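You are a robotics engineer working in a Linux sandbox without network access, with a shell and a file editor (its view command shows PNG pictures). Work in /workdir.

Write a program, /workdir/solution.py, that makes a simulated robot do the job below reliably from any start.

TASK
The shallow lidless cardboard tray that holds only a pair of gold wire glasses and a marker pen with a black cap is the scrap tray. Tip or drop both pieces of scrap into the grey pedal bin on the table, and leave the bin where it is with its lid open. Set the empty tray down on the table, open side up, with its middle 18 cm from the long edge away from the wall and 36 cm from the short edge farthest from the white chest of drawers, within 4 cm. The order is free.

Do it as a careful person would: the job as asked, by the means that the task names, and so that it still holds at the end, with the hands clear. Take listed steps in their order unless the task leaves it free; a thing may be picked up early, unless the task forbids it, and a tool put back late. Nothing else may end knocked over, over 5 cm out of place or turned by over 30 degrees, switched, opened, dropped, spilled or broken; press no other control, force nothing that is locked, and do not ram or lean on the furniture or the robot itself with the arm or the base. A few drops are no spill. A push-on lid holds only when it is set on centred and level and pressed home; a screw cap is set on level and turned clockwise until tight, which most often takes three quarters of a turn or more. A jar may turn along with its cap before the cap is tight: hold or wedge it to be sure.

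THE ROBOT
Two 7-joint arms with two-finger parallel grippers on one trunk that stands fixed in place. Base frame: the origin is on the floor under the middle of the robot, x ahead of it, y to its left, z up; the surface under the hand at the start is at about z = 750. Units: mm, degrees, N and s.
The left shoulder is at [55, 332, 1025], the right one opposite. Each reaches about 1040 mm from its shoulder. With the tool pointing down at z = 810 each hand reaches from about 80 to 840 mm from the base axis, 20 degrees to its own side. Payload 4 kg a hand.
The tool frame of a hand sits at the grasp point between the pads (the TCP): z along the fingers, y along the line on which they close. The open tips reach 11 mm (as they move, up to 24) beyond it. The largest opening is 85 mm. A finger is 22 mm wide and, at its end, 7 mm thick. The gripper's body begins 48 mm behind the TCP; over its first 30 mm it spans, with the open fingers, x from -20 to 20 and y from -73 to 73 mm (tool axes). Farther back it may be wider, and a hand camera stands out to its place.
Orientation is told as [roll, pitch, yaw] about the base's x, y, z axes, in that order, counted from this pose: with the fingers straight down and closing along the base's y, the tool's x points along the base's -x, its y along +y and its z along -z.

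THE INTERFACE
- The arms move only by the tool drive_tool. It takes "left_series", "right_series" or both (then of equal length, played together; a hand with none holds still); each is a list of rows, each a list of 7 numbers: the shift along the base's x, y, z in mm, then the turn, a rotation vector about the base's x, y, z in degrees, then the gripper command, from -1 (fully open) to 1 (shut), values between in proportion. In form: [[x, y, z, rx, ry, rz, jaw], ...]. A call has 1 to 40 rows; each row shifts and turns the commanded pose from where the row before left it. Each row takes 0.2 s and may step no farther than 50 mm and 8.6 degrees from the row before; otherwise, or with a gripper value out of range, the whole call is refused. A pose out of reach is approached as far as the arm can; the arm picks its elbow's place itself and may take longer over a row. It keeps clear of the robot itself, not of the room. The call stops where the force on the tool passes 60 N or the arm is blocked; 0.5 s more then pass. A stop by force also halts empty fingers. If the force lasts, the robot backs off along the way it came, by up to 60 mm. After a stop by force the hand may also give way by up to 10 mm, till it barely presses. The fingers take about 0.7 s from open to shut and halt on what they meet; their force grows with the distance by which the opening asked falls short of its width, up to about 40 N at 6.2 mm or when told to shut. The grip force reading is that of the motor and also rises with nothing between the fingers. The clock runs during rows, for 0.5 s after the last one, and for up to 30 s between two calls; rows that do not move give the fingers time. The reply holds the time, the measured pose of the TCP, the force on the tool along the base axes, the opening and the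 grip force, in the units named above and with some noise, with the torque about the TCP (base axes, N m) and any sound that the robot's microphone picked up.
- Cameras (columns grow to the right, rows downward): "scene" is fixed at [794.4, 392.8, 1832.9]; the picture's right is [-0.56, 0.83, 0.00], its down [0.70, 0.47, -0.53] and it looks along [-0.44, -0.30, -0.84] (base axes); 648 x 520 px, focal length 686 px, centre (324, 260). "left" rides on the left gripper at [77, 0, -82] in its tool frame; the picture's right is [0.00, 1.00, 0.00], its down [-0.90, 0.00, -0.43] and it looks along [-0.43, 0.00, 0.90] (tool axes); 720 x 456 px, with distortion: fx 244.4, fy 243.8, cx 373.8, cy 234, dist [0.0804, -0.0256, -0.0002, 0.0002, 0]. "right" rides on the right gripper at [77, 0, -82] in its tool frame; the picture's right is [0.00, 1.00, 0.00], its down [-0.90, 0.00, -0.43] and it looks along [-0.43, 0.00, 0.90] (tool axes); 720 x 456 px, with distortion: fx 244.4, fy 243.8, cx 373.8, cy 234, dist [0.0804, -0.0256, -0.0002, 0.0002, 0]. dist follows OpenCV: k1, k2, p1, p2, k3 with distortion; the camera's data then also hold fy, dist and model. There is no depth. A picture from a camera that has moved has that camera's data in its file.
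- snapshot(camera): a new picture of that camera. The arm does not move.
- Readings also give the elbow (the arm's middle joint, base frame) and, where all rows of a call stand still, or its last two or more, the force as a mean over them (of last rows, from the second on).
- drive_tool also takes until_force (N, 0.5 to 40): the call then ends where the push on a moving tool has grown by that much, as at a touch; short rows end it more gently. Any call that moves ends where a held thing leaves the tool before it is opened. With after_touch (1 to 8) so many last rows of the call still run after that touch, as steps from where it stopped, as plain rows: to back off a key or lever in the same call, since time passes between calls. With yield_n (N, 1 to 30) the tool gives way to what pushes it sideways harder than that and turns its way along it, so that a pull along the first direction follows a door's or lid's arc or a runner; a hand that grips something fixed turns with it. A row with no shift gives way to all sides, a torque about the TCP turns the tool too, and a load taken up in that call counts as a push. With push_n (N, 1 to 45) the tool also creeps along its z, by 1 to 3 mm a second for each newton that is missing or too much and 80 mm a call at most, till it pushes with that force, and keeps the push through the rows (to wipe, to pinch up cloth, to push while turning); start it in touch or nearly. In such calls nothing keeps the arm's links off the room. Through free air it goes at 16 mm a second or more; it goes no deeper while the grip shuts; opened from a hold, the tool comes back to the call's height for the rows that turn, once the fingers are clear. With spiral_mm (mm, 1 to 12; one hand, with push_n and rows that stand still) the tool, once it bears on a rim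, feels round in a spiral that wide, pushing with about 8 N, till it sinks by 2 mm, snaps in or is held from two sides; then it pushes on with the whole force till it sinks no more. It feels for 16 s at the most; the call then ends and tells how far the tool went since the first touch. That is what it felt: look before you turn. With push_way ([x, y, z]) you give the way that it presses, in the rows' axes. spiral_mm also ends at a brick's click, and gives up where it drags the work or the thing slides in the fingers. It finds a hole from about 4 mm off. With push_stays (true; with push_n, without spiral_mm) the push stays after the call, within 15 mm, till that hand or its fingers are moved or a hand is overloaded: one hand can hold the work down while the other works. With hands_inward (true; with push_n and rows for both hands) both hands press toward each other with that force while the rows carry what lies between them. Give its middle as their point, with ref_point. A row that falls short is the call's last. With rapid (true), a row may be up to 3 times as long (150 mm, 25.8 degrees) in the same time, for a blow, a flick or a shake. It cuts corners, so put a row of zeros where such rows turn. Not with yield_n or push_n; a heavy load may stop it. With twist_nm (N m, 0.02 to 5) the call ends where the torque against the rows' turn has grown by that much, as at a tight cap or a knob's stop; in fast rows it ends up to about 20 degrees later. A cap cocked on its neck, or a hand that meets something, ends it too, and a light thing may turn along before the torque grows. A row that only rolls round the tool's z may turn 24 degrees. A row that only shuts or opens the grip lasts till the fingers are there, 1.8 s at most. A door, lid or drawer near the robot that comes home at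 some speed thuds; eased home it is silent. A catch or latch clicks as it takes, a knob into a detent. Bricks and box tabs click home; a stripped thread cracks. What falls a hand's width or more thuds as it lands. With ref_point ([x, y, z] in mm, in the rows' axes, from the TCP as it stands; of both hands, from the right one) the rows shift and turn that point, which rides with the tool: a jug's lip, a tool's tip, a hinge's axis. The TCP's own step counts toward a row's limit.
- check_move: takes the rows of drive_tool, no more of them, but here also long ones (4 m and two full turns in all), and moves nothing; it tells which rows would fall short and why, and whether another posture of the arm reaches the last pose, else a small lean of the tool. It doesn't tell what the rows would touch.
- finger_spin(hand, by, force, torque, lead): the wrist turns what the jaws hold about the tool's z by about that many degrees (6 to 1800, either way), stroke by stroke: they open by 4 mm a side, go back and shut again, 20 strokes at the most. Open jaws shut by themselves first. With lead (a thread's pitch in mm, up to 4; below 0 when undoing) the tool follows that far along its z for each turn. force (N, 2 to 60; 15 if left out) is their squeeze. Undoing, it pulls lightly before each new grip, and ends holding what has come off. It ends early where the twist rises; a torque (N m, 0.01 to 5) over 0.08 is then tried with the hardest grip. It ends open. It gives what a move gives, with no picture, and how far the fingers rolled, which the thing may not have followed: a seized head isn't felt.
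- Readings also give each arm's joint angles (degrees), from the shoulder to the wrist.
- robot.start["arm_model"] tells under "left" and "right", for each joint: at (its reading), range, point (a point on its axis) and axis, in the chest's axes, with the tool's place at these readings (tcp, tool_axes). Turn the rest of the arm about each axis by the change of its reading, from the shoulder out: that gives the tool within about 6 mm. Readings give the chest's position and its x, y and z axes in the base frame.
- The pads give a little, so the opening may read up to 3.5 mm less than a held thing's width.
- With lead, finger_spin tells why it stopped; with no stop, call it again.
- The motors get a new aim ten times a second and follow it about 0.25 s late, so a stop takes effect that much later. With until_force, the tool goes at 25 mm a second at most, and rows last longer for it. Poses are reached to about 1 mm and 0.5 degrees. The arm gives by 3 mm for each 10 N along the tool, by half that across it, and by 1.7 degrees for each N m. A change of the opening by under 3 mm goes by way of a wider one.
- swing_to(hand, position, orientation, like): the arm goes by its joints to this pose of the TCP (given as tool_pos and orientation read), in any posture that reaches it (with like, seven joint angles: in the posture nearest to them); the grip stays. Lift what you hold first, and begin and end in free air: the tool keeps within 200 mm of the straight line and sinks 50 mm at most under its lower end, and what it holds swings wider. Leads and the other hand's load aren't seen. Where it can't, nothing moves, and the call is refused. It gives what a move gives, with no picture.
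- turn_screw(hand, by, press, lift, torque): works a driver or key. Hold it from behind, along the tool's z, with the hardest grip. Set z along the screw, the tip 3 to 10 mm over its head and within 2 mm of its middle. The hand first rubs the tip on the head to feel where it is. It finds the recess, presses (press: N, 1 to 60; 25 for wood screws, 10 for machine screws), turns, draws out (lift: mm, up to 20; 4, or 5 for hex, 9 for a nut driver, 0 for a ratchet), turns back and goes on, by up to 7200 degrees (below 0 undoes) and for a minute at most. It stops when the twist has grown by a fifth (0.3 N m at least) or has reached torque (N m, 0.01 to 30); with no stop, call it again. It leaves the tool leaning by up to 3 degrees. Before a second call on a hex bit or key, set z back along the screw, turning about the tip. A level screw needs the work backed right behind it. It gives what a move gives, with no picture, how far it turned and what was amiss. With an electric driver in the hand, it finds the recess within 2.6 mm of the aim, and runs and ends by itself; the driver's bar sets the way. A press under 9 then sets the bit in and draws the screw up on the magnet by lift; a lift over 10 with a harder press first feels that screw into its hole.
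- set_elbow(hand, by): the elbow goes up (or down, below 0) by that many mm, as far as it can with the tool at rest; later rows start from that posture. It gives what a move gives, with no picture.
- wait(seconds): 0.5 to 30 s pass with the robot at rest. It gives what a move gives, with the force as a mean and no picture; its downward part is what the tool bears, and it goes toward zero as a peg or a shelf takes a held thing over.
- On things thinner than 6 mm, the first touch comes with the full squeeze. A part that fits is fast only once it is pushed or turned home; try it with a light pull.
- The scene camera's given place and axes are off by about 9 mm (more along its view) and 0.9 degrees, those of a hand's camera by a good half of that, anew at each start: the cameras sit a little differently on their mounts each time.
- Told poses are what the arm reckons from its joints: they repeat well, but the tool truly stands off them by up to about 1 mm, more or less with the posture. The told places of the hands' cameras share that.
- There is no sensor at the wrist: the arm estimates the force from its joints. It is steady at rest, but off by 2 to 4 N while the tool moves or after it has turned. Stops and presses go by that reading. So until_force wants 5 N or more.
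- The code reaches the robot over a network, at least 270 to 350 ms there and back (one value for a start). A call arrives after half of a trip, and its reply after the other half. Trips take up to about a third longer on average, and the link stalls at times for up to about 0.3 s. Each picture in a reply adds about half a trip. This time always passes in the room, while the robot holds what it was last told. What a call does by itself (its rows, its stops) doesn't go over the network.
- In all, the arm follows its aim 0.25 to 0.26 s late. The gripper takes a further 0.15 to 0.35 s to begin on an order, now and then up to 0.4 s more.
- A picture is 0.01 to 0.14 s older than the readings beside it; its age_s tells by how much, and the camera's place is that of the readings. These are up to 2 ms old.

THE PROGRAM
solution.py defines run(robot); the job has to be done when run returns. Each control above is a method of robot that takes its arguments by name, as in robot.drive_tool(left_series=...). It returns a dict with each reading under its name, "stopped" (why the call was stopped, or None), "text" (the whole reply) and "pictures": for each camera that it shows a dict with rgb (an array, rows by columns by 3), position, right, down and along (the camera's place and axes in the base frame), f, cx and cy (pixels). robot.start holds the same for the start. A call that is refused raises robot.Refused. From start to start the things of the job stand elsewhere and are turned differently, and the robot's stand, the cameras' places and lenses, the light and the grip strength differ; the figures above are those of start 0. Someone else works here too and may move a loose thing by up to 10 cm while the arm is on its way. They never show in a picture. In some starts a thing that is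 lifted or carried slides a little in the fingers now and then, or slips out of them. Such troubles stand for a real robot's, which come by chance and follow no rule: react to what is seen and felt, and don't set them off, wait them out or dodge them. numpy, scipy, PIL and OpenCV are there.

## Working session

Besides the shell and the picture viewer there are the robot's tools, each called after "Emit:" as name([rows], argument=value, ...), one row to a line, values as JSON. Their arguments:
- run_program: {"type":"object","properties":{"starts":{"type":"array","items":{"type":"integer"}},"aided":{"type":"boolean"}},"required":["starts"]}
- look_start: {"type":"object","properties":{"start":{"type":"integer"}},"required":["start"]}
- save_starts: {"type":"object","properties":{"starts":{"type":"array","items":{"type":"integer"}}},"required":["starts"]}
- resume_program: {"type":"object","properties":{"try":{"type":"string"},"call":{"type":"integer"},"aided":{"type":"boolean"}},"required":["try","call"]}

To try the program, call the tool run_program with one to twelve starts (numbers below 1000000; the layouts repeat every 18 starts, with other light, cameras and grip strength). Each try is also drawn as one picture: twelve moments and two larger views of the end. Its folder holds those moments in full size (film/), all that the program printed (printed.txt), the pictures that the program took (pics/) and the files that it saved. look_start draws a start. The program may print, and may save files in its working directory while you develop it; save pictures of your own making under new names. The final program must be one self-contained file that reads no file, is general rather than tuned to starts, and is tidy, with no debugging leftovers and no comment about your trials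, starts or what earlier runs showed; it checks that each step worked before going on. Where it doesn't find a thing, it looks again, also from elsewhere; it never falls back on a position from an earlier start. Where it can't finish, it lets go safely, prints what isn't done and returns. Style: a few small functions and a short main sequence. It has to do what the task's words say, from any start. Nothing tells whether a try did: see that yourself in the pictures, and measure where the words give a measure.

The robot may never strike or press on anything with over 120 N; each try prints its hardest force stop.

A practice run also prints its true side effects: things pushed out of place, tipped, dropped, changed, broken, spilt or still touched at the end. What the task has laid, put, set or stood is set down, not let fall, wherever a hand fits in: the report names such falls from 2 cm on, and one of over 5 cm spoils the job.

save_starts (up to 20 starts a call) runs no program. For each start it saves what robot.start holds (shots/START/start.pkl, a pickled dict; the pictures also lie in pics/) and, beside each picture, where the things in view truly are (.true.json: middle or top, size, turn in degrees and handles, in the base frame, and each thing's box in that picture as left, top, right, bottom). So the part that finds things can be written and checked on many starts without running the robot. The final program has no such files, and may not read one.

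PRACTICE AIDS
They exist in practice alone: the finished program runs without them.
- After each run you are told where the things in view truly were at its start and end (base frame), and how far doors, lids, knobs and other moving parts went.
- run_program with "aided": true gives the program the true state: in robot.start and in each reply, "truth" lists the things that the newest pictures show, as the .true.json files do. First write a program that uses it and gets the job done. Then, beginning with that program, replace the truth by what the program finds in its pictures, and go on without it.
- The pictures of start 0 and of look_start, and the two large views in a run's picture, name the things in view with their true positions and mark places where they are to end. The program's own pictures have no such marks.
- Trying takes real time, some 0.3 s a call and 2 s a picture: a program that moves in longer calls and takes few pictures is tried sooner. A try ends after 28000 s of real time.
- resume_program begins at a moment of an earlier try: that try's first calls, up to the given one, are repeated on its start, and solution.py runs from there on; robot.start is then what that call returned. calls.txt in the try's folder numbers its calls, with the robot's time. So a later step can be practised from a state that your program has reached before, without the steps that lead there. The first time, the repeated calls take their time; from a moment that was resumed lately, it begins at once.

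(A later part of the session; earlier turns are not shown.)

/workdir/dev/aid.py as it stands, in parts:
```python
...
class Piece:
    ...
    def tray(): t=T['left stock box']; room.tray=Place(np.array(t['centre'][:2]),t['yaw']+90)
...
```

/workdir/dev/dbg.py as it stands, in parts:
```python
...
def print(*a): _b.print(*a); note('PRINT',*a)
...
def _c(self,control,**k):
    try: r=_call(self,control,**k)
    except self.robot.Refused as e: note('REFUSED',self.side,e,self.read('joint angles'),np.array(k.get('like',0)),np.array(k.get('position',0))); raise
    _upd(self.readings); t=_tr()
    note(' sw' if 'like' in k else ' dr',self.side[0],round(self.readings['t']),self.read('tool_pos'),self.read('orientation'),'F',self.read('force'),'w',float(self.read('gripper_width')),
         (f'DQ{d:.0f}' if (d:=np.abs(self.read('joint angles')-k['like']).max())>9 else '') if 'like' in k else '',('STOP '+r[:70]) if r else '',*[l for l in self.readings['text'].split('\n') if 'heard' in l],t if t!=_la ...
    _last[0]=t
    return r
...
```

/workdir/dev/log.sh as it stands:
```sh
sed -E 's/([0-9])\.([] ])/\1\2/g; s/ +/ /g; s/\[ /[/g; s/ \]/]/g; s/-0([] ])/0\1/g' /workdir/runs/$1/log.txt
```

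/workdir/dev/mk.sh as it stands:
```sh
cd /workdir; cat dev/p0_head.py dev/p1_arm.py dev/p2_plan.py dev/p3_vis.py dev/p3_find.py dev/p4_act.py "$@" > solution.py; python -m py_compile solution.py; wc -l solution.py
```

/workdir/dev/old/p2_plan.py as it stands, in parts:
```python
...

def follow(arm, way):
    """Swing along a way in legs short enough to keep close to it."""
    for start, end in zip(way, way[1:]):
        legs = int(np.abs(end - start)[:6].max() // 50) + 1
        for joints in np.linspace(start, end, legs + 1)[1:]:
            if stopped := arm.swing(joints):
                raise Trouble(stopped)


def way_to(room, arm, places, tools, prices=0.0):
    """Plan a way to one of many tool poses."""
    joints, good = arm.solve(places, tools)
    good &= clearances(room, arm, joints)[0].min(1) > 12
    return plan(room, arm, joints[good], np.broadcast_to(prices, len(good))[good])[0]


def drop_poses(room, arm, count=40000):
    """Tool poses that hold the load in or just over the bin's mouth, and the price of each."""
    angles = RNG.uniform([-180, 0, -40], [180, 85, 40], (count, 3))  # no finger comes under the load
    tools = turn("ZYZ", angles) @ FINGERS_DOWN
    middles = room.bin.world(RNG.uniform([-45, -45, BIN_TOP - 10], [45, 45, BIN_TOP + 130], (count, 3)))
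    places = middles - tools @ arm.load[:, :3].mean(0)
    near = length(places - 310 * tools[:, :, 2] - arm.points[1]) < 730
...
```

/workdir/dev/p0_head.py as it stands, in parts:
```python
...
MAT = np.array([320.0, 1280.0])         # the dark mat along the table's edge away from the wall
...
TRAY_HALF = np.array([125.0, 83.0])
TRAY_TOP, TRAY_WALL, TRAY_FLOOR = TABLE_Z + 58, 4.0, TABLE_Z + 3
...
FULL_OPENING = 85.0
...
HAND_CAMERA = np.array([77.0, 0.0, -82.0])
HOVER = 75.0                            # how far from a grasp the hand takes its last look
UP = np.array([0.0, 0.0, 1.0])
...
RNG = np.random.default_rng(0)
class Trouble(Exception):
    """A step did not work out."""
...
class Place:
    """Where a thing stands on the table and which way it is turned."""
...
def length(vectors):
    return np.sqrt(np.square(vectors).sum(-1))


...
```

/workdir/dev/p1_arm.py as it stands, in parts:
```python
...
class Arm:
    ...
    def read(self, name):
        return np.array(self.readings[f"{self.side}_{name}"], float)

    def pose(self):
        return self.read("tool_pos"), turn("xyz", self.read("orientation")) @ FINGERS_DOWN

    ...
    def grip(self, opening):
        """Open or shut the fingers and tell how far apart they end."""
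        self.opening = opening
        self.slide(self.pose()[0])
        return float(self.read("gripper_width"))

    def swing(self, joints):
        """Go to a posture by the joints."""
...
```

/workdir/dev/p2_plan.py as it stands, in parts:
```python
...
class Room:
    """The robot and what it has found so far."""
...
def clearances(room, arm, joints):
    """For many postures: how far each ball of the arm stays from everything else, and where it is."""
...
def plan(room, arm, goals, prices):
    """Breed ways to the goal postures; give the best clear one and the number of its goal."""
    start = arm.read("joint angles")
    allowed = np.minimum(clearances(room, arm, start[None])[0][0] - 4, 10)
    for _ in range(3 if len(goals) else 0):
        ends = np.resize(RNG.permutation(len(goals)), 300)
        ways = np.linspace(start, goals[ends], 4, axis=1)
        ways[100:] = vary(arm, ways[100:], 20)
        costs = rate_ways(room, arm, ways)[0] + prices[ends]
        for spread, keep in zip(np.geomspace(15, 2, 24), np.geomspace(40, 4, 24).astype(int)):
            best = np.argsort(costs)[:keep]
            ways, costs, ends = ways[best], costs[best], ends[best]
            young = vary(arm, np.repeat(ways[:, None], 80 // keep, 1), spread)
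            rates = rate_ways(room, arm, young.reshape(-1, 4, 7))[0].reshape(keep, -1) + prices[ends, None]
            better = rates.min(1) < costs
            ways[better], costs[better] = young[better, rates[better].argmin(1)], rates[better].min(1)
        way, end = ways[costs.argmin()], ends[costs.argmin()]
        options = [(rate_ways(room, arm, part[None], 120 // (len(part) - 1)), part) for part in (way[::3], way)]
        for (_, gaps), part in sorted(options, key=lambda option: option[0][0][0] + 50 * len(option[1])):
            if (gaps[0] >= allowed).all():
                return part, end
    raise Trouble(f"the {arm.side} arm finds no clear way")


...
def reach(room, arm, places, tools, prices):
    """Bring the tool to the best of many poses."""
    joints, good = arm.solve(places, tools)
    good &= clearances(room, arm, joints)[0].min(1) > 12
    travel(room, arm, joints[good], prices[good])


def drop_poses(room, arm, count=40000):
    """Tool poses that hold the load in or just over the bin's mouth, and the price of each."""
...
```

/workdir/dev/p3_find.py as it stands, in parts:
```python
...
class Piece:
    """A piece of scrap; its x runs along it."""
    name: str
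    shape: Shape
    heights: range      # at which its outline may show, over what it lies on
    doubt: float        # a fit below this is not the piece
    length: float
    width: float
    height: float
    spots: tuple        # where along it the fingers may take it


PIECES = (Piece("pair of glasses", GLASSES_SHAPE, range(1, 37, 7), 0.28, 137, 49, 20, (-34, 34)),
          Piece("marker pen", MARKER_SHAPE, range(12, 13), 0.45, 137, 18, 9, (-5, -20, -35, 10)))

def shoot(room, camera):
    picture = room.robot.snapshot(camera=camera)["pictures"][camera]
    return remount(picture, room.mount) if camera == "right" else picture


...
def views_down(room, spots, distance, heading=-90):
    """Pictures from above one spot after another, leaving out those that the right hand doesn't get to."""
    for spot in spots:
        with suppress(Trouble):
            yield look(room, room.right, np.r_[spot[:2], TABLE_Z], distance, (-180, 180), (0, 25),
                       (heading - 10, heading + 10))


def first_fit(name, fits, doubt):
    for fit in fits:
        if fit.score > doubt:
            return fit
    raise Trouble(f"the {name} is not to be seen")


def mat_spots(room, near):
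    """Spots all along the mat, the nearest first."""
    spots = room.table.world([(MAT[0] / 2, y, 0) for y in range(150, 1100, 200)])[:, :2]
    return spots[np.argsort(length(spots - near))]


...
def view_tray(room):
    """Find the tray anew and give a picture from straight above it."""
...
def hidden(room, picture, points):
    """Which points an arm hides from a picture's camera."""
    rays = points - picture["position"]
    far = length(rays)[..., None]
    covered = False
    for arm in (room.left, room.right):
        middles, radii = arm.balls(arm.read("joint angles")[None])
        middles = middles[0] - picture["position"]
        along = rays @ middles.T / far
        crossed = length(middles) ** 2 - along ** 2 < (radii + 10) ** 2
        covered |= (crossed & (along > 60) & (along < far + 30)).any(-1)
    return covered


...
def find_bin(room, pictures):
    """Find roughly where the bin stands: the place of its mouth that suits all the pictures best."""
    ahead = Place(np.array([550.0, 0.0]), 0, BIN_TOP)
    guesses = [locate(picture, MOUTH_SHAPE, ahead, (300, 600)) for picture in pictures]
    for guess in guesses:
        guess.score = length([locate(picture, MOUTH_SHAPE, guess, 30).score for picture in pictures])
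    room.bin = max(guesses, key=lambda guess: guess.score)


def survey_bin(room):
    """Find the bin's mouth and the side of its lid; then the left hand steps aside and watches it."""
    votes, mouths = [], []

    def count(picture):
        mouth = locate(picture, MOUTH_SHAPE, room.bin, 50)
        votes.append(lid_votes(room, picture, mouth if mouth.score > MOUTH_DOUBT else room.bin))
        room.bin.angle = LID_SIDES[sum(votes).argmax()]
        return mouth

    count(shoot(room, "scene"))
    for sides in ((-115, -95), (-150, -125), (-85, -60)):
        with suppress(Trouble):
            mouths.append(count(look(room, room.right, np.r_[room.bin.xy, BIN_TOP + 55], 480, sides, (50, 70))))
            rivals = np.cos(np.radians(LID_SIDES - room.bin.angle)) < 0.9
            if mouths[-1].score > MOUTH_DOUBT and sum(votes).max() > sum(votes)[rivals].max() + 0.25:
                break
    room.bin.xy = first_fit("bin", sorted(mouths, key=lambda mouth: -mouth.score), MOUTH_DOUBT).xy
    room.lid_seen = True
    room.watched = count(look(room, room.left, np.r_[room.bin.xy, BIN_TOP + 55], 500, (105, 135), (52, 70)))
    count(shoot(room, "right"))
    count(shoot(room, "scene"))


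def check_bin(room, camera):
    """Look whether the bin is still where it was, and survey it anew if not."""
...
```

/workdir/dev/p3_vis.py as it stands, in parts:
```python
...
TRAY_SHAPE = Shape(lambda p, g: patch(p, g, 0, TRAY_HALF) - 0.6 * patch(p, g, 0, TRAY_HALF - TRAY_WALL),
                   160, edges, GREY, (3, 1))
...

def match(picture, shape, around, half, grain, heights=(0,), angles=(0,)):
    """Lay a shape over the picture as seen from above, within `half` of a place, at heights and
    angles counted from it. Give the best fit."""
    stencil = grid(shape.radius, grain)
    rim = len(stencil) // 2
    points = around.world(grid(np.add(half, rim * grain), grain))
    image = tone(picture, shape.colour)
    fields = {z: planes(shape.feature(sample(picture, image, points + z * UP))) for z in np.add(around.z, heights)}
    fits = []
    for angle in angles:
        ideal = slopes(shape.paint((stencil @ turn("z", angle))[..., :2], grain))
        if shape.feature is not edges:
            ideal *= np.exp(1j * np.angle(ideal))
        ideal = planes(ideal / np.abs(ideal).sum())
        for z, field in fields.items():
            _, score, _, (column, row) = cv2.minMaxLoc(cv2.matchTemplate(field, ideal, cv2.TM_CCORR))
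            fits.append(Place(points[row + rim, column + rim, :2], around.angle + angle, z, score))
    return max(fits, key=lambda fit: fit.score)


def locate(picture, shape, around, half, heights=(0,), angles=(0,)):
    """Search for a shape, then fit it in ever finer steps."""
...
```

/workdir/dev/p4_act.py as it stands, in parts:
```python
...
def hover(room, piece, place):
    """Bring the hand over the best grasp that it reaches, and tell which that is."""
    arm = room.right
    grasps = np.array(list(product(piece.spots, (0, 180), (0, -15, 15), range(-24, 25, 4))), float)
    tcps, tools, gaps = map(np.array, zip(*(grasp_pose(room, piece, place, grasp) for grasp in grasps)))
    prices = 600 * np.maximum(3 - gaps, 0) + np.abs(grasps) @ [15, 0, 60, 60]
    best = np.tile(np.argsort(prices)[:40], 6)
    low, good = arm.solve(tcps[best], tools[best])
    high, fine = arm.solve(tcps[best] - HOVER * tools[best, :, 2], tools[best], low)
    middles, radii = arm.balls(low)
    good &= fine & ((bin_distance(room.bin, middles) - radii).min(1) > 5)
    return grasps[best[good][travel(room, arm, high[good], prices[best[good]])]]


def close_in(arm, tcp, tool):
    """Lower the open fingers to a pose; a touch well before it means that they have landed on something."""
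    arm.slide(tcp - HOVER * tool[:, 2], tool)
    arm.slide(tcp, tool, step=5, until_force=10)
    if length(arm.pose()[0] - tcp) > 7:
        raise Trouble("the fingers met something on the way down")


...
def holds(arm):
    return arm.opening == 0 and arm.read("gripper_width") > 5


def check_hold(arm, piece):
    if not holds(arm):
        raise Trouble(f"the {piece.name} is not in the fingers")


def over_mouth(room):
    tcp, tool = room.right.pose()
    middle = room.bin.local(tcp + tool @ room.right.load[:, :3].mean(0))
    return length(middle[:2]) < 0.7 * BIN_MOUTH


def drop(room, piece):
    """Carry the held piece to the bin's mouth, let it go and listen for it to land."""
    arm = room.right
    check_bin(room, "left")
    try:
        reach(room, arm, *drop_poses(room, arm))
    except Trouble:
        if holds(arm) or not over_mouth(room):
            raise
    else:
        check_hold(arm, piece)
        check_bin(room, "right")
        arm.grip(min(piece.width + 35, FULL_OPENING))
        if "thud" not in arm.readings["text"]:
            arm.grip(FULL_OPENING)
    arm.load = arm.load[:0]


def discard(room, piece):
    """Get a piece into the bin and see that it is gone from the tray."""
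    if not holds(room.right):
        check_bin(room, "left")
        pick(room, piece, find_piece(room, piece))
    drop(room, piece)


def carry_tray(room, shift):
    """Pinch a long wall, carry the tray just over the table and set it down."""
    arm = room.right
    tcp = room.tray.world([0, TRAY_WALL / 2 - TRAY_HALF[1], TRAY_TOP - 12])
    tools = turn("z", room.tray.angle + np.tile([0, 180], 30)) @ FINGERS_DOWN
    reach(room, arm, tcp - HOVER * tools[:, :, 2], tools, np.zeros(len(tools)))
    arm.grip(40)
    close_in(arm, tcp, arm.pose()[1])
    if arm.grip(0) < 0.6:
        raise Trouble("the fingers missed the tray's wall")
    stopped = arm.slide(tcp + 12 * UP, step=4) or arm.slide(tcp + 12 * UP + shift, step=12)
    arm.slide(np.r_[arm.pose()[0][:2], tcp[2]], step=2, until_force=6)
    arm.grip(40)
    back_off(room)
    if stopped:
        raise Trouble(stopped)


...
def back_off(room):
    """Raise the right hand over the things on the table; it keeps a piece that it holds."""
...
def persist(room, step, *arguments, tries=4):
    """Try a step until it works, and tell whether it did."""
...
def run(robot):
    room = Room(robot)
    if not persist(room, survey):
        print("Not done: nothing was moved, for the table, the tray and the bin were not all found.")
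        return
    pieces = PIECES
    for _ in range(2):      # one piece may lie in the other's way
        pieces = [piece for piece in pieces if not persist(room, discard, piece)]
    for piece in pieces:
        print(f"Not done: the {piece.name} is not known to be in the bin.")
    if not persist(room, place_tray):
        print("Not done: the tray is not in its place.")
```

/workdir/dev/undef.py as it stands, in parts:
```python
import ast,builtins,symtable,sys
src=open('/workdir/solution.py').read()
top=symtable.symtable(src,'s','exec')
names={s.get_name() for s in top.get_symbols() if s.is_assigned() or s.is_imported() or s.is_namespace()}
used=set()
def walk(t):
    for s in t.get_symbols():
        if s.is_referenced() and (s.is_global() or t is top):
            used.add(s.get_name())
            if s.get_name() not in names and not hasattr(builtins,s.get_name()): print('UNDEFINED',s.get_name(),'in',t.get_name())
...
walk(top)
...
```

Emit:
run_program(starts=[20,33])

```text
start 20: the program ran to its end; ended at 272 s after 117 calls; force stops 0; side effects: none; picture: runs/010_start20/film.png
truly, at the start (base frame, mm): gold wire glasses middle [617.0, -152.0, 766.0], turned -90.0 degrees; marker pen middle [775.0, -164.0, 762.0], turned -93.0 degrees; left stock box middle [680.0, -150.0, 779.0], turned -90.0 degrees; packing table top [945.0, -50.0, 750.0], turned -90.0 degrees; pedal bin lid middle [589.0, 364.0, 1224.0], turned to 94.0 degrees (shut 0.0, open 94.0); pedal bin middle [608.0, 217.0, 922.0], turned 7.0 degrees
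truly, at the end (base frame, mm): left stock box middle [681.0, -337.0, 779.0], turned -90.0 degrees; packing table top [945.0, -50.0, 750.0], turned -90.0 degrees; pedal bin lid middle [589.0, 364.0, 1224.0], turned to 94.0 degrees (shut 0.0, open 94.0); left temple arm middle [900.0, -209.0, 779.0], turned to -0.0 degrees (shut 85.0, open 0.0); clear plastic bag middle [961.0, -437.0, 753.0], its own corners [[855.0, -402.0, 755.0], [864.0, -493.0, 751.0], [1073.0, -472.0, 751.0], [1064.0, -380.0, 755.0]], 100% lying open; clear plastic bag middle [963.0, -465.0, 758.0], its own corners [[853.0, -441.0, 759.0], [873.0, -530.0, 762.0], [1077.0, -488.0, 753.0], [1059.0, -398.0, 759.0]], 100% lying open; clear plastic bag middle [965.0, -463.0, 755.0], its own corners [[854.0, -458.0, 754.0], [888.0, -542.0, 764.0], [1082.0, -468.0, 753.0], [1050.0, -382.0, 759.0]], 100% lying open; right temple arm middle [998.0, -298.0, 780.0], turned to 0.0 degrees (shut 88.0, open 0.0); clear plastic bag middle [1000.0, -468.0, 761.0], its own corners [[889.0, -475.0, 761.0], [932.0, -555.0, 765.0], [1117.0, -459.0, 761.0], [1075.0, -378.0, 762.0]], 100% lying open; black lens cloth middle [1029.0, -302.0, 754.0], its own corners [[956.0, -248.0, 752.0], [1025.0, -288.0, 753.0], [1090.0, -358.0, 769.0], [1040.0, -301.0, 753.0]], 73% lying open; clear glasses middle [996.0, -204.0, 775.0], turned 136.0 degrees; black mailer pile middle [960.0, -595.0, 758.0], turned -97.0 degrees; black mailer bag middle [956.0, -653.0, 767.0], its own corners [[810.0, -562.0, 767.0], [793.0, -706.0, 767.0], [1110.0, -744.0, 767.0], [1128.0, -600.0, 768.0]], 100% lying open; cutting mat middle [1009.0, -215.0, 751.0], turned -90.0 degrees; black mailer bag middle [960.0, -653.0, 770.0], its own corners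 [[818.0, -556.0, 770.0], [794.0, -698.0, 771.0], [1109.0, -752.0, 770.0], [1134.0, -609.0, 771.0]], 100% lying open
truly, parts that move: pedal bin lid turns from 0 (shut) to 94 (open) degrees: 94 at the start, 94 to 94 on the way, 94 at the end; left temple arm turns from 85 (shut) to 0 (open) degrees: 85 at the start, 85 to 85 on the way, 85 at the end; right temple arm turns from 88 (shut) to 0 (open) degrees: 87.6 at the start, 0 to 87.7 on the way, 0 at the end; left temple arm turns from 85 (shut) to 0 (open) degrees: -0 at the start, -0 to -0 on the way, -0 at the end; pedal turns from 0 (shut) to 6 (open) degrees: -0 at the start, -0 to -0 on the way, -0 at the end; corner tab turns from 0 (shut) to 90 (open) degrees: 5 at the start, 5 to 5 on the way, 5 at the end; corner tab turns from 0 (shut) to 90 (open) degrees: 5 at the start, 0 to 5 on the way, 5 at the end; corner tab turns from 0 (shut) to 90 (open) degrees: 0 at the start, 0 to 0 on the way, 0 at the end
discard: the right arm finds no clear way
discard: the right arm finds no clear way
discard: the right arm finds no clear way

start 33: the program ran to its end; ended at 235 s after 102 calls; force stops 0; side effects: none; picture: runs/010_start33/film.png
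truly, at the start (base frame, mm): gold wire glasses middle [467.0, -2.0, 766.0], turned -90.0 degrees; marker pen middle [625.0, -14.0, 762.0], turned -93.0 degrees; left stock box middle [530.0, 0.0, 779.0], turned -90.0 degrees; packing table top [795.0, 100.0, 750.0], turned -90.0 degrees; pedal bin lid middle [506.0, 160.0, 1224.0], turned to 94.0 degrees (shut 0.0, open 94.0); pedal bin middle [477.0, 305.0, 922.0], turned -169.0 degrees; pedal middle [447.0, 452.0, 789.0], turned to -0.0 degrees (shut 0.0, open 6.0)
truly, at the end (base frame, mm): left stock box middle [528.0, -189.0, 779.0], turned -90.0 degrees; left temple arm middle [750.0, -59.0, 779.0], turned to -0.0 degrees (shut 85.0, open 0.0); clear plastic bag middle [811.0, -287.0, 753.0], its own corners [[705.0, -252.0, 755.0], [714.0, -343.0, 751.0], [923.0, -322.0, 751.0], [914.0, -230.0, 755.0]], 100% lying open; clear plastic bag middle [813.0, -315.0, 758.0], its own corners [[703.0, -291.0, 759.0], [723.0, -380.0, 762.0], [927.0, -338.0, 753.0], [909.0, -248.0, 759.0]], 100% lying open; clear plastic bag middle [815.0, -313.0, 755.0], its own corners [[704.0, -308.0, 754.0], [738.0, -392.0, 764.0], [932.0, -318.0, 753.0], [900.0, -232.0, 759.0]], 100% lying open; right temple arm middle [848.0, -148.0, 780.0], turned to 0.0 degrees (shut 88.0, open 0.0); clear plastic bag middle [850.0, -318.0, 761.0], its own corners [[739.0, -325.0, 761.0], [782.0, -405.0, 765.0], [967.0, -309.0, 761.0], [925.0, -228.0, 762.0]], 100% lying open; black lens cloth middle [879.0, -152.0, 754.0], its own corners [[806.0, -98.0, 752.0], [875.0, -138.0, 753.0], [940.0, -208.0, 769.0], [890.0, -151.0, 753.0]], 73% lying open; clear glasses middle [846.0, -54.0, 775.0], turned 136.0 degrees; black mailer pile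 middle [810.0, -445.0, 758.0], turned -97.0 degrees; black mailer bag middle [806.0, -503.0, 767.0], its own corners [[660.0, -412.0, 767.0], [643.0, -556.0, 767.0], [960.0, -594.0, 767.0], [978.0, -450.0, 768.0]], 100% lying open; cutting mat middle [859.0, -65.0, 751.0], turned -90.0 degrees; black mailer bag middle [810.0, -503.0, 770.0], its own corners [[668.0, -406.0, 770.0], [644.0, -548.0, 771.0], [959.0, -602.0, 770.0], [984.0, -459.0, 771.0]], 100% lying open
truly, parts that move: pedal bin lid turns from 0 (shut) to 94 (open) degrees: 94 at the start, 94 to 94 on the way, 94 at the end; pedal turns from 0 (shut) to 6 (open) degrees: -0 at the start, -0 to -0 on the way, -0 at the end; right temple arm turns from 88 (shut) to 0 (open) degrees: 87.6 at the start, 0 to 87.7 on the way, 0 at the end; left temple arm turns from 85 (shut) to 0 (open) degrees: 85 at the start, -0 to 85 on the way, -0 at the end; right temple arm turns from 88 (shut) to 0 (open) degrees: 87.6 at the start, 87.6 to 87.6 on the way, 87.6 at the end; left temple arm turns from 85 (shut) to 0 (open) degrees: 85 at the start, 85 to 85 on the way, 85 at the end; left temple arm turns from 85 (shut) to 0 (open) degrees: -0 at the start, -0 to -0 on the way, -0 at the end; right temple arm turns from 88 (shut) to 0 (open) degrees: 0 at the start, 0 to 0 on the way, 0 at the end
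```

```bash
cd /workdir && bash dev/log.sh 010_start20 | tail -n +47; bash dev/log.sh 010_start33 | tail -n +42
```

```text
SURVEY_BIN [608 225] 99.0 z1095 s0.83 watched [608 229] 99.0 z1095 s0.31
 snap 17 left
 sw r 86 [683 -210 935] [0 11 -90] F [-1 -4 3] w 85.2 
 snap 18 right
FIT tray [681 -151] 0.4 z808 s0.88
FIT pair of glasses [619 -151] 91.1 z772 s0.49
 sw r 93 [631 -185 854] [-8 0 -89] F [1 -5 1] w 85.2 
HOVER [-34 180 0 8] gap 7.4
 dr r 95 [631 -186 854] [-8 0 -89] F [0 -4 0] w 65.2 
 snap 19 right
FIT pair of glasses [619 -152] 90.4 z770 s0.45
 dr r 97 [631 -186 854] [-8 0 -90] F [1 -4 1] w 65.2 
 dr r 101 [620 -185 780] [-8 0 -90] F [0 1 0] w 65.2 
 dr r 102 [620 -186 780] [-8 0 -90] F [1 0 1] w 47.5 
 dr r 103 [620 -185 784] [-8 0 -90] F [0 -1 0] w 47.5 
 dr r 105 [637 -185 783] [-8 0 -90] F [-2 2 -1] w 47.5 
 dr r 106 [637 -186 783] [-8 0 -90] F [-2 0 -1] w 65.2 
 dr r 108 [638 -186 778] [0 0 -90] F [0 0 1] w 65.2 
 dr r 109 [638 -186 776] [0 0 -90] F [0 0 0] w 65.2 
 dr r 111 [637 -185 776] [0 0 -90] F [2 1 -1] w 47.5 
 dr r 113 [637 -185 876] [0 0 -90] F [1 0 -1] w 47.5 
 snap 20 left
 sw r 118 [614 -46 1160] [42 11 -64] F [-2 3 0] w 47.5 
 sw r 121 [609 67 1219] [20 54 -100] F [1 2 3] w 47.5 
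 sw r 123 [578 216 1186] [-8 58 -116] F [0 1 1] w 47.5 
 snap 21 right
 dr r 125 [578 216 1187] [-8 58 -116] F [-1 2 2] w 84.0 heard: thud 
 snap 22 left
 sw r 130 [648 37 1207] [20 42 -100] F [1 2 1] w 84.0 
 sw r 132 [659 -76 1071] [17 24 -95] F [2 0 1] w 84.0 
 sw r 134 [676 -200 938] [0 8 -94] F [0 0 -1] w 84.0 
 dr r 135 [676 -200 938] [0 8 -94] F [1 1 -1] w 84.0 
 snap 23 right
FIT tray [681 -151] 0.4 z808 s0.87
FIT marker pen [778 -160] 91.9 z765 s0.84
PRINT discard: the right arm finds no clear way
 snap 24 left
 sw r 144 [684 -211 935] [0 11 -88] F [-1 1 -1] w 84.0 
 snap 25 right
FIT tray [681 -150] 0.4 z808 s0.88
FIT marker pen [777 -159] 91.1 z765 s0.86
PRINT discard: the right arm finds no clear way
 snap 26 left
 sw r 153 [692 -210 935] [0 11 -80] F [-1 1 0] w 84.0 
 snap 27 right
FIT tray [681 -150] 0.4 z808 s0.88
FIT marker pen [777 -159] 91.1 z765 s0.85
PRINT discard: the right arm finds no clear way
 snap 28 left
 sw r 162 [683 -210 935] [0 11 -89] F [0 1 0] w 84.0 
 snap 29 right
FIT tray [681 -150] 0.4 z808 s0.88
FIT marker pen [776 -159] 90.4 z765 s0.86
 sw r 167 [738 -189 932] [16 4 -88] F [0 1 0] w 84.0 
 sw r 169 [749 -148 907] [19 4 -93] F [0 2 1] w 84.0 
 sw r 170 [742 -150 855] [20 0 -90] F [0 2 0] w 84.0 
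HOVER [10 180 0 -20] gap 3.1
 dr r 172 [742 -150 855] [20 0 -90] F [0 0 1] w 34.5 
 snap 30 right
FIT marker pen [777 -161] 91.1 z765 s0.82
 dr r 174 [743 -152 854] [20 0 -89] F [2 1 0] w 34.5 
 dr r 178 [769 -152 784] [20 0 -89] F [-1 1 1] w 34.5 
 dr r 179 [769 -152 784] [20 0 -89] F [0 0 0] w 20.8 
 dr r 180 [768 -153 787] [20 0 -89] F [-1 0 1] w 20.8 
 dr r 182 [738 -152 787] [20 0 -89] F [0 0 1] w 20.8 
 dr r 183 [738 -152 787] [20 0 -89] F [0 0 0] w 34.5 
 dr r 185 [746 -152 782] [0 0 -89] F [0 0 -2] w 34.5 
 dr r 186 [747 -153 778] [0 0 -89] F [0 -1 3] w 34.5 
 dr r 188 [747 -152 778] [0 0 -89] F [1 -1 2] w 18.0 
 dr r 191 [747 -152 878] [0 0 -89] F [0 -1 3] w 18.0 
 snap 31 left
 sw r 196 [650 -49 1164] [16 20 -69] F [1 1 1] w 18.0 
 sw r 199 [623 131 1252] [5 42 -104] F [1 0 4] w 18.0 
 sw r 201 [591 223 1172] [-12 45 -105] F [1 -1 3] w 18.0 
 snap 32 right
 dr r 203 [591 223 1171] [-13 45 -105] F [2 0 4] w 52.8 heard: thud 
 sw r 207 [613 -49 1232] [7 35 -86] F [1 3 4] w 52.8 
 sw r 210 [598 -336 1144] [0 25 -88] F [1 0 4] w 52.8 
 sw r 212 [561 -608 1083] [0 12 -99] F [1 -1 2] w 52.8 
 dr r 214 [562 -607 1083] [0 12 -99] F [0 0 3] w 84.8 
 snap 33 right
FIT table's corner [504 -698] 0.4 z750 s0.95
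 sw r 219 [679 -209 934] [0 11 -91] F [1 -1 2] w 84.8 
 snap 34 right
FIT tray [681 -150] 0.4 z808 s0.88
 sw r 224 [652 -230 936] [-2 8 -69] F [2 0 2] w 84.8 
 sw r 228 [668 -231 928] [0 2 -20] F [2 2 2] w 84.8 
 sw r 230 [682 -231 871] [0 0 0] F [0 3 3] w 84.8 
 dr r 231 [682 -231 871] [0 0 0] F [2 4 2] w 40.5 
 dr r 232 [682 -232 871] [0 0 0] F [1 3 2] w 40.5 
 dr r 236 [682 -231 796] [0 0 0] F [1 0 -1] w 40.5 
 dr r 238 [682 -232 795] [0 0 0] F [0 1 0] w 2.8 
 dr r 240 [682 -231 809] [0 0 0] F [0 0 -2] w 2.8 
 dr r 244 [682 -419 806] [0 0 0] F [-1 0 0] w 2.8 
 dr r 246 [682 -418 796] [0 0 0] F [1 0 0] w 2.8 
 dr r 248 [682 -418 797] [0 0 0] F [1 0 0] w 40.0 
 dr r 250 [682 -418 867] [0 0 0] F [1 0 -1] w 40.0 
 sw r 254 [709 -358 952] [3 -3 -13] F [0 0 0] w 40.0 
 sw r 257 [689 -235 945] [7 8 -65] F [2 -3 -1] w 40.0 
 sw r 259 [691 -209 934] [0 11 -83] F [1 -4 0] w 40.0 
 dr r 261 [691 -209 935] [0 11 -83] F [2 -4 0] w 85.2 
 snap 35 right
FIT tray [683 -336] 0.0 z808 s0.42
 sw r 266 [669 -207 1055] [0 11 -82] F [3 -3 0] w 85.2 
 snap 36 right
FIT tray [683 -335] 0.4 z808 s0.70
 sw r 272 [688 -395 934] [0 12 -86] F [3 -3 0] w 85.2 
 snap 37 right
FIT tray [682 -337] 0.4 z808 s0.86
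FIT pair of glasses [469 -2] 90.8 z772 s0.56
 sw r 70 [528 -61 937] [4 8 -85] F [0 0 1] w 85.1 
 sw r 72 [474 -39 907] [-6 3 -92] F [1 1 1] w 85.1 
 sw r 73 [475 -36 852] [-4 0 -89] F [1 0 2] w 85.1 
HOVER [-34 180 0 4] gap 3.8
 dr r 74 [475 -36 852] [-4 0 -89] F [2 -1 2] w 65.2 
 snap 15 right
FIT pair of glasses [469 -1] 90.0 z769 s0.46
 dr r 76 [474 -35 852] [-4 0 -90] F [2 -1 2] w 65.2 
 dr r 80 [470 -36 777] [-4 0 -90] F [-1 0 -1] w 65.2 
 dr r 82 [470 -36 777] [-4 0 -90] F [-2 0 -1] w 48.1 
 dr r 83 [470 -35 781] [-4 0 -90] F [-2 0 -1] w 48.1 
 dr r 84 [484 -35 780] [-4 0 -90] F [-1 0 -1] w 48.1 
 dr r 85 [484 -35 780] [-4 0 -90] F [-2 0 -1] w 65.2 
 dr r 86 [483 -35 778] [0 0 -90] F [-1 0 0] w 65.2 
 dr r 88 [483 -35 775] [0 0 -90] F [0 1 0] w 65.2 
 dr r 90 [483 -35 775] [0 0 -90] F [0 1 1] w 47.5 
 dr r 92 [482 -36 876] [0 0 -90] F [0 0 -1] w 47.5 
 snap 16 left
 sw r 99 [503 -73 1428] [31 49 -133] F [0 2 0] w 47.5 
 sw r 102 [471 315 1509] [-64 64 176] F [-1 2 0] w 47.5 DQ57 
 sw r 108 [457 305 1178] [-23 42 168] F [2 1 0] w 47.5 
 snap 17 right
 dr r 110 [457 305 1178] [-23 42 168] F [1 1 0] w 84.4 heard: thud 
 snap 18 left
 sw r 115 [371 329 1255] [-23 32 -155] F [-1 3 0] w 84.4 
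 sw r 118 [266 326 1433] [-36 53 -124] F [0 2 1] w 84.4 
 sw r 122 [378 15 1386] [-17 34 -131] F [-1 1 0] w 84.4 
 sw r 126 [539 -57 936] [0 10 -80] F [-1 1 1] w 84.4 
 dr r 127 [539 -57 936] [0 10 -80] F [-2 1 0] w 84.4 
 snap 19 right
FIT tray [531 0] 0.0 z808 s0.88
FIT marker pen [627 -10] 91.5 z765 s0.84
 sw r 132 [574 -43 974] [16 5 -66] F [-1 1 0] w 84.4 
 sw r 134 [584 -25 930] [22 2 -89] F [0 0 0] w 84.4 
 sw r 136 [592 -1 855] [20 0 -89] F [0 0 0] w 84.4 
HOVER [10 180 0 -20] gap 1.7
 dr r 138 [592 -1 855] [20 0 -89] F [0 0 0] w 34.4 
 snap 20 right
FIT marker pen [625 -11] 90.8 z765 s0.82
 dr r 139 [592 -2 855] [20 0 -89] F [-1 1 0] w 34.4 
 dr r 143 [617 0 784] [20 0 -90] F [1 0 1] w 34.4 
 dr r 144 [617 0 784] [20 0 -90] F [1 1 0] w 20.0 
 dr r 145 [617 0 787] [20 0 -90] F [0 0 0] w 20.0 
 dr r 148 [588 0 788] [20 0 -90] F [0 1 -1] w 20.0 
 dr r 149 [588 0 788] [20 0 -90] F [1 0 -2] w 34.0 
 dr r 151 [594 0 781] [0 0 -89] F [0 1 0] w 34.0 
 dr r 152 [595 -2 778] [0 0 -89] F [0 0 -1] w 34.0 
 dr r 153 [596 -2 778] [0 0 -89] F [0 0 -1] w 18.0 
 dr r 156 [596 -1 878] [0 0 -89] F [0 0 1] w 18.0 
 snap 21 left
 sw r 161 [488 -114 1337] [33 -16 -78] F [0 1 -1] w 18.0 
 sw r 168 [539 222 1564] [88 70 -63] F [0 2 2] w 18.0 
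 sw r 170 [472 321 1178] [21 45 -133] F [1 0 1] w 18.0 
 snap 22 right
 dr r 172 [472 321 1178] [21 45 -133] F [1 1 1] w 53.3 heard: thud 
 sw r 178 [243 242 1274] [16 21 -77] F [1 0 1] w 53.3 
 sw r 181 [264 -17 1119] [2 -13 -49] F [1 -1 0] w 53.3 
 sw r 183 [407 -210 1089] [-7 -2 -70] F [0 0 -1] w 53.3 
 sw r 186 [424 -460 1085] [0 11 -94] F [1 -1 0] w 53.3 
 dr r 188 [424 -459 1085] [0 11 -94] F [0 -1 -1] w 85.1 
 snap 23 right
FIT table's corner [351 -551] 0.4 z750 s0.89
 sw r 192 [541 -59 934] [0 11 -81] F [1 1 0] w 85.1 
 snap 24 right
FIT tray [531 0] 0.0 z808 s0.86
 sw r 199 [532 -81 871] [0 0 0] F [0 -1 1] w 85.1 
 dr r 201 [532 -81 871] [0 0 0] F [0 -1 1] w 40.3 
 dr r 202 [532 -81 871] [0 0 0] F [0 -1 1] w 40.3 
 dr r 205 [531 -82 796] [0 0 0] F [1 1 -1] w 40.3 
 dr r 207 [531 -82 796] [0 0 0] F [1 0 0] w 3.2 
 dr r 208 [532 -82 809] [0 0 0] F [0 1 -3] w 2.9 
 dr r 212 [528 -270 807] [0 0 0] F [1 2 -1] w 2.9 
 dr r 215 [529 -270 796] [0 0 0] F [-1 0 -1] w 2.9 STOP stopped in row 6 (right hand): the force on the tool changed by as muc 
 dr r 216 [529 -270 796] [0 0 0] F [-2 -1 -1] w 40.0 
 dr r 219 [529 -271 869] [0 0 0] F [-1 -1 1] w 40.0 
 sw r 223 [548 -188 963] [-2 -5 -15] F [-1 -1 0] w 40.0 
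 sw r 226 [577 -93 944] [8 -6 -45] F [0 -1 2] w 40.0 
 sw r 228 [538 -57 936] [1 10 -81] F [-1 -1 0] w 40.0 
 dr r 230 [538 -57 936] [1 10 -81] F [-1 -1 0] w 84.8 
 snap 25 right
FIT tray [528 -189] -0.4 z808 s0.59
 sw r 235 [529 -246 936] [0 10 -89] F [0 0 1] w 84.8 
 snap 26 right
FIT tray [529 -189] -0.4 z808 s0.86
```

View /workdir/runs/010_start20/film.png

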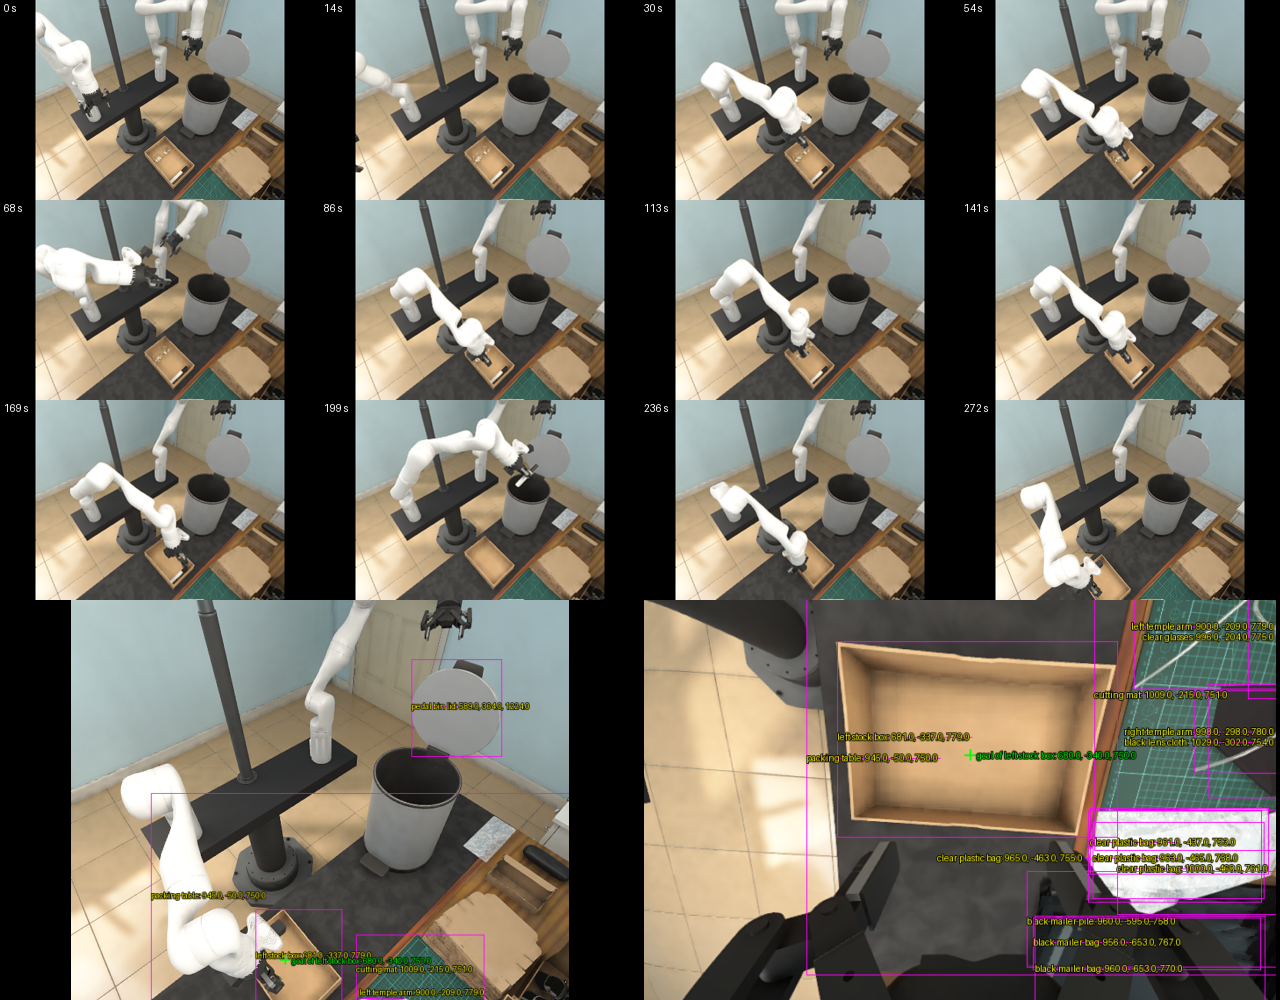

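```bash
cd /workdir && cat dev/show.py; python dev/show.py 2 0.8 runs/010_start20/snap13_right.pkl runs/010_start20/snap14_left.pkl runs/010_start33/snap08_right.pkl runs/010_start33/snap09_right.pkl
```

```text
import sys,glob,pickle,cv2,numpy as np
def sheet(ims,cols,out='/workdir/pics/s.png'):
    h=max(i.shape[0] for i in ims); w=max(i.shape[1] for i in ims); ims=[np.pad(i,((0,h-i.shape[0]),(0,w-i.shape[1]),(0,0))) for i in ims]
    while len(ims)%cols: ims.append(ims[0]*0)
    cv2.imwrite(out,np.vstack([np.hstack(ims[i:i+cols]) for i in range(0,len(ims),cols)]).astype(np.uint8))
def label(im,t,sc=1):
    im=cv2.resize(np.ascontiguousarray(im).astype(np.uint8),None,fx=sc,fy=sc,interpolation=cv2.INTER_AREA if sc<1 else cv2.INTER_CUBIC); cv2.putText(im,t,(3,13),0,0.42,(0,0,255),1); return im
if __name__=='__main__':
    sheet([label(pickle.load(open(f,'rb'))['pic']['rgb'][:,:,::-1],f.split('/')[1][9:]+' '+f.split('/')[2][4:-4],float(sys.argv[2])) for f in sys.argv[3:]],int(sys.argv[1]))
```

View /workdir/pics/s.png

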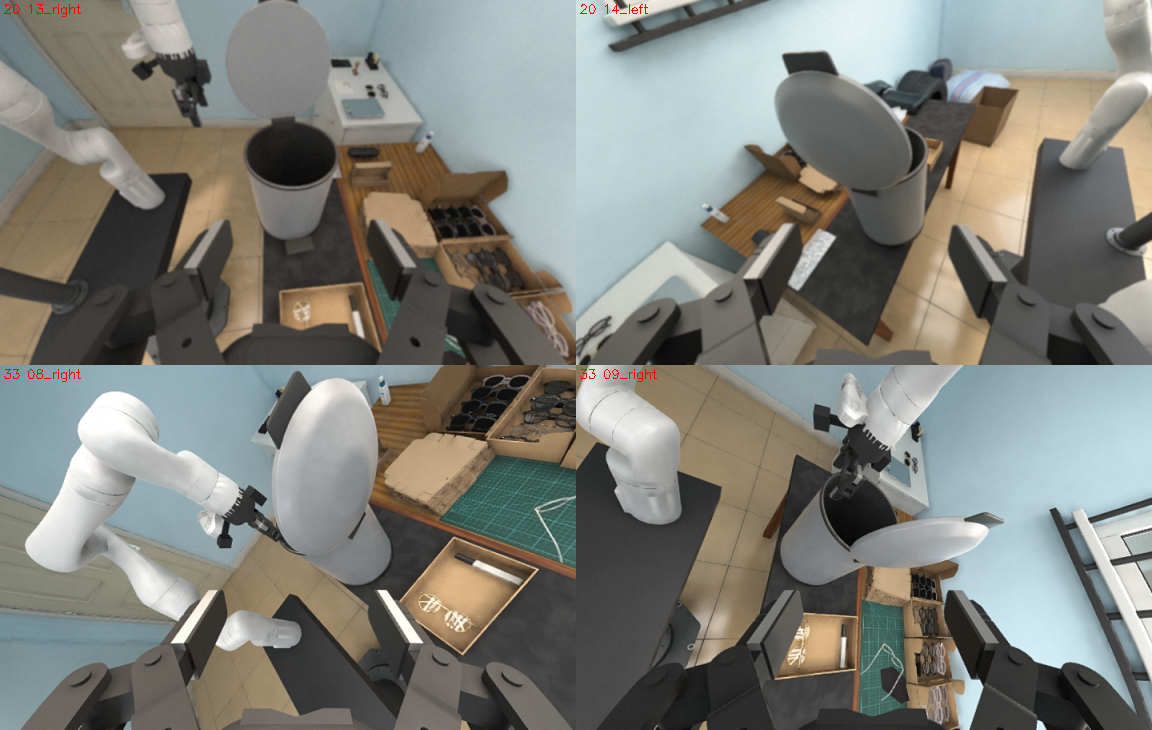

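```bash
cd /workdir && cat > dev/ed.py <<'E'
def ed(f,*pairs):
    f='/workdir/dev/'+f; s=open(f).read()
    for a,b in zip(pairs[::2],pairs[1::2]):
        assert s.count(a)==1,(s.count(a),a)
        s=s.replace(a,b)
    open(f,'w').write(s)
def fn(f,name,new):
    import re
    f='/workdir/dev/'+f; s=open(f).read()
    m=re.search(r'^def '+name+r'\(.*?(?=\n\n\n|\Z)',s,re.S|re.M); assert m,name
    new=new.strip('\n')
    s=s[:m.start()]+new+s[m.end():] if new else s[:m.start()]+s[m.end()+3:]
    if not s.endswith('\n'): s+='\n'
    open(f,'w').write(s)
E
cd dev && python - <<'E'
from ed import *
ed('p0_head.py','HOVER = 75.0 ','HOVER = 85.0 ')
ed('p3_find.py','(along > 60)','(along > 140)','"""Which points an arm hides from a picture\'s camera."""','"""Which points the arms hide from a picture\'s camera, leaving aside the hand that bears it."""')
ed('p2_plan.py','''    for _ in range(3 if len(goals) else 0):
        ends = np.resize(RNG.permutation(len(goals)), 300)
''','''    usable = np.flatnonzero(np.isfinite(prices) & (clearances(room, arm, goals)[0].min(1) > 12))
    for _ in range(3 if len(usable) else 0):
        ends = np.resize(RNG.permutation(usable), 300)
''','''    good &= clearances(room, arm, joints)[0].min(1) > 12
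    travel(room, arm, joints[good], prices[good])
''','''    travel(room, arm, joints, np.where(good, prices, np.inf))
''')
fn('p2_plan.py','travel','''
def follow(arm, way):
    """Swing along a way in short legs, and tell whether the arm kept to it."""
    for start, stop in zip(way, way[1:]):
        legs = np.linspace(start, stop, int(np.abs(stop - start)[:6].max() // 50) + 2)
        for here, there in zip(legs, legs[1:]):
            if np.abs(arm.read("joint angles") - here).max() > 20:
                return False
            if stopped := arm.swing(there):
                raise Trouble(stopped)
    return True


def travel(room, arm, goals, prices):
    """Go to the best of some postures, and tell which it was."""
    for _ in range(8):
        way, end = plan(room, arm, goals, prices)
        with suppress(room.robot.Refused):
            if follow(arm, way):
                return end
    raise Trouble(f"the {arm.side} arm does not follow its ways")
''')
ed('p4_act.py','''    return grasps[best[good][travel(room, arm, high[good], prices[best[good]])]]''','''    return grasps[best[travel(room, arm, high, np.where(good, prices[best], np.inf))]]''')
ed('p3_find.py','''    doubt: float        # a fit below this is not the piece
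''','''    doubt: float        # a fit below this is not the piece
    sure: float         # a fit above this is
''','range(1, 37, 7), 0.28, 137','range(1, 37, 7), 0.26, 0.37, 137','range(12, 13), 0.45, 137','range(12, 13), 0.45, 0.64, 137')
fn('p3_find.py','find_piece','''
def fit_in_tray(room, piece):
    picture = view_tray(room)
    floor = replace(room.tray, z=TRAY_FLOOR)
    return locate(picture, piece.shape, floor, TRAY_HALF - piece.width / 2, piece.heights, range(0, 360, 6))


def find_piece(room, piece):
    """Look for a piece in the tray and, until sure of it, along the mat from where the hand was."""
    spots = mat_spots(room, room.right.pose()[0][:2])
    fits = [fit_in_tray(room, piece)]
    for spot in spots:
        if fits[-1].score < piece.sure:
            around = Place(spot, room.table.angle)
            fits += [locate(picture, piece.shape, around, (MAT[0] / 2, 120), piece.heights, range(0, 360, 6))
                     for picture in views_down(room, [spot], 280)]
    return first_fit(piece.name, [best_fit(fits)], piece.doubt)
''')
ed('p3_find.py','room.bin = max(guesses, key=lambda guess: guess.score)','room.bin = best_fit(guesses)',
 'sorted(mouths, key=lambda mouth: -mouth.score)','sorted(mouths, key=lambda mouth: -mouth.score)')
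ed('p3_vis.py','    return max(fits, key=lambda fit: fit.score)\n','    return best_fit(fits)\n','def match(picture','''def best_fit(fits):
    return max(fits, key=lambda fit: fit.score)


def match(picture''')
fn('p4_act.py','drop','''
def drop(room, piece):
    """Carry the held piece to the bin's mouth, let it go and listen for it to land."""
    arm = room.right
    check_bin(room, "left")
    try:
        reach(room, arm, *drop_poses(room, arm))
        check_hold(arm, piece)
    except Trouble:
        if holds(arm) or not over_mouth(room):
            raise
    else:
        check_bin(room, "right")
    sounds = arm.readings["text"]
    for opening in (min(piece.width + 35, FULL_OPENING), FULL_OPENING):
        arm.grip(opening)
        sounds += arm.readings["text"]
    arm.load = arm.load[:0]
    if "thud" not in sounds:
        raise Trouble(f"the {piece.name} was not heard to land")
''')
ed('p4_act.py','''    drop(room, piece)

''','''    drop(room, piece)
    if fit_in_tray(room, piece).score > piece.sure:
        raise Trouble(f"the {piece.name} is still in the tray")

''','''    arm.grip(40)
    close_in(arm, tcp, arm.pose()[1])
''','''    if length(locate(shoot(room, "right"), TRAY_SHAPE, room.tray, 110, angles=range(-30, 31, 3)).xy - room.tray.xy) > 10:
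        raise Trouble("the tray has been moved")
    arm.grip(40)
    close_in(arm, tcp, arm.pose()[1])
''','''    arm.grip(40)
    back_off(room)
''','''    room.tray.xy = room.tray.xy + (arm.pose()[0] - tcp)[:2]
    arm.grip(40)
    back_off(room)
''','''        print("Not done: the tray is not in its place.")
''','''        print("Not done: the tray is not in its place.")
    persist(room, travel, room.right, home[None], np.zeros(1))
''','''    room = Room(robot)
''','''    room = Room(robot)
    home = room.right.read("joint angles")
''')
ed('dbg.py',"f'DQ{d:.0f}' if (d:=np.abs(self.read('joint angles')-k['like']).max())>9","f'DQ{d}{np.array(k[\"like\"])}' if np.abs(d:=self.read('joint angles')-k['like']).max()>15")
E
cd ..; bash dev/mk.sh && python dev/undef.py | grep -v "unused local"; bash dev/mk.sh dev/dbg.py
```

```text
871 solution.py
unused globals {'run'}
long lines [792]
915 solution.py
```

```bash
cd /workdir/dev && python - <<'E'
from ed import *
ed('p4_act.py','''    sounds = arm.readings["text"]
    for opening in (min(piece.width + 35, FULL_OPENING), FULL_OPENING):
        arm.grip(opening)
        sounds += arm.readings["text"]
    arm.load = arm.load[:0]
    if "thud" not in sounds:
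''','''    heard_before = arm.readings["text"]
    arm.grip(FULL_OPENING)
    arm.load = arm.load[:0]
    if "thud" not in heard_before + arm.readings["text"]:
''','''    if length(locate(shoot(room, "right"), TRAY_SHAPE, room.tray, 110, angles=range(-30, 31, 3)).xy - room.tray.xy) > 10:
''','''    seen = locate(shoot(room, "right"), TRAY_SHAPE, room.tray, 110, angles=range(-30, 31, 3))
    if length(seen.xy - room.tray.xy) > 10:
''')
E
cd ..; bash dev/mk.sh dev/dbg.py
cat > dev/sum.sh <<'E'
cd /workdir; for d in runs/$1*; do echo "== $(basename $d)"; bash dev/log.sh $(basename $d) | grep -E "${2:-PRINT|REFUSED|DQ|STOP|SURVEY_BIN|HOVER}" | grep -v "force on the tool changed" | cut -c1-${3:-220}; done
E
```

```text
914 solution.py
```

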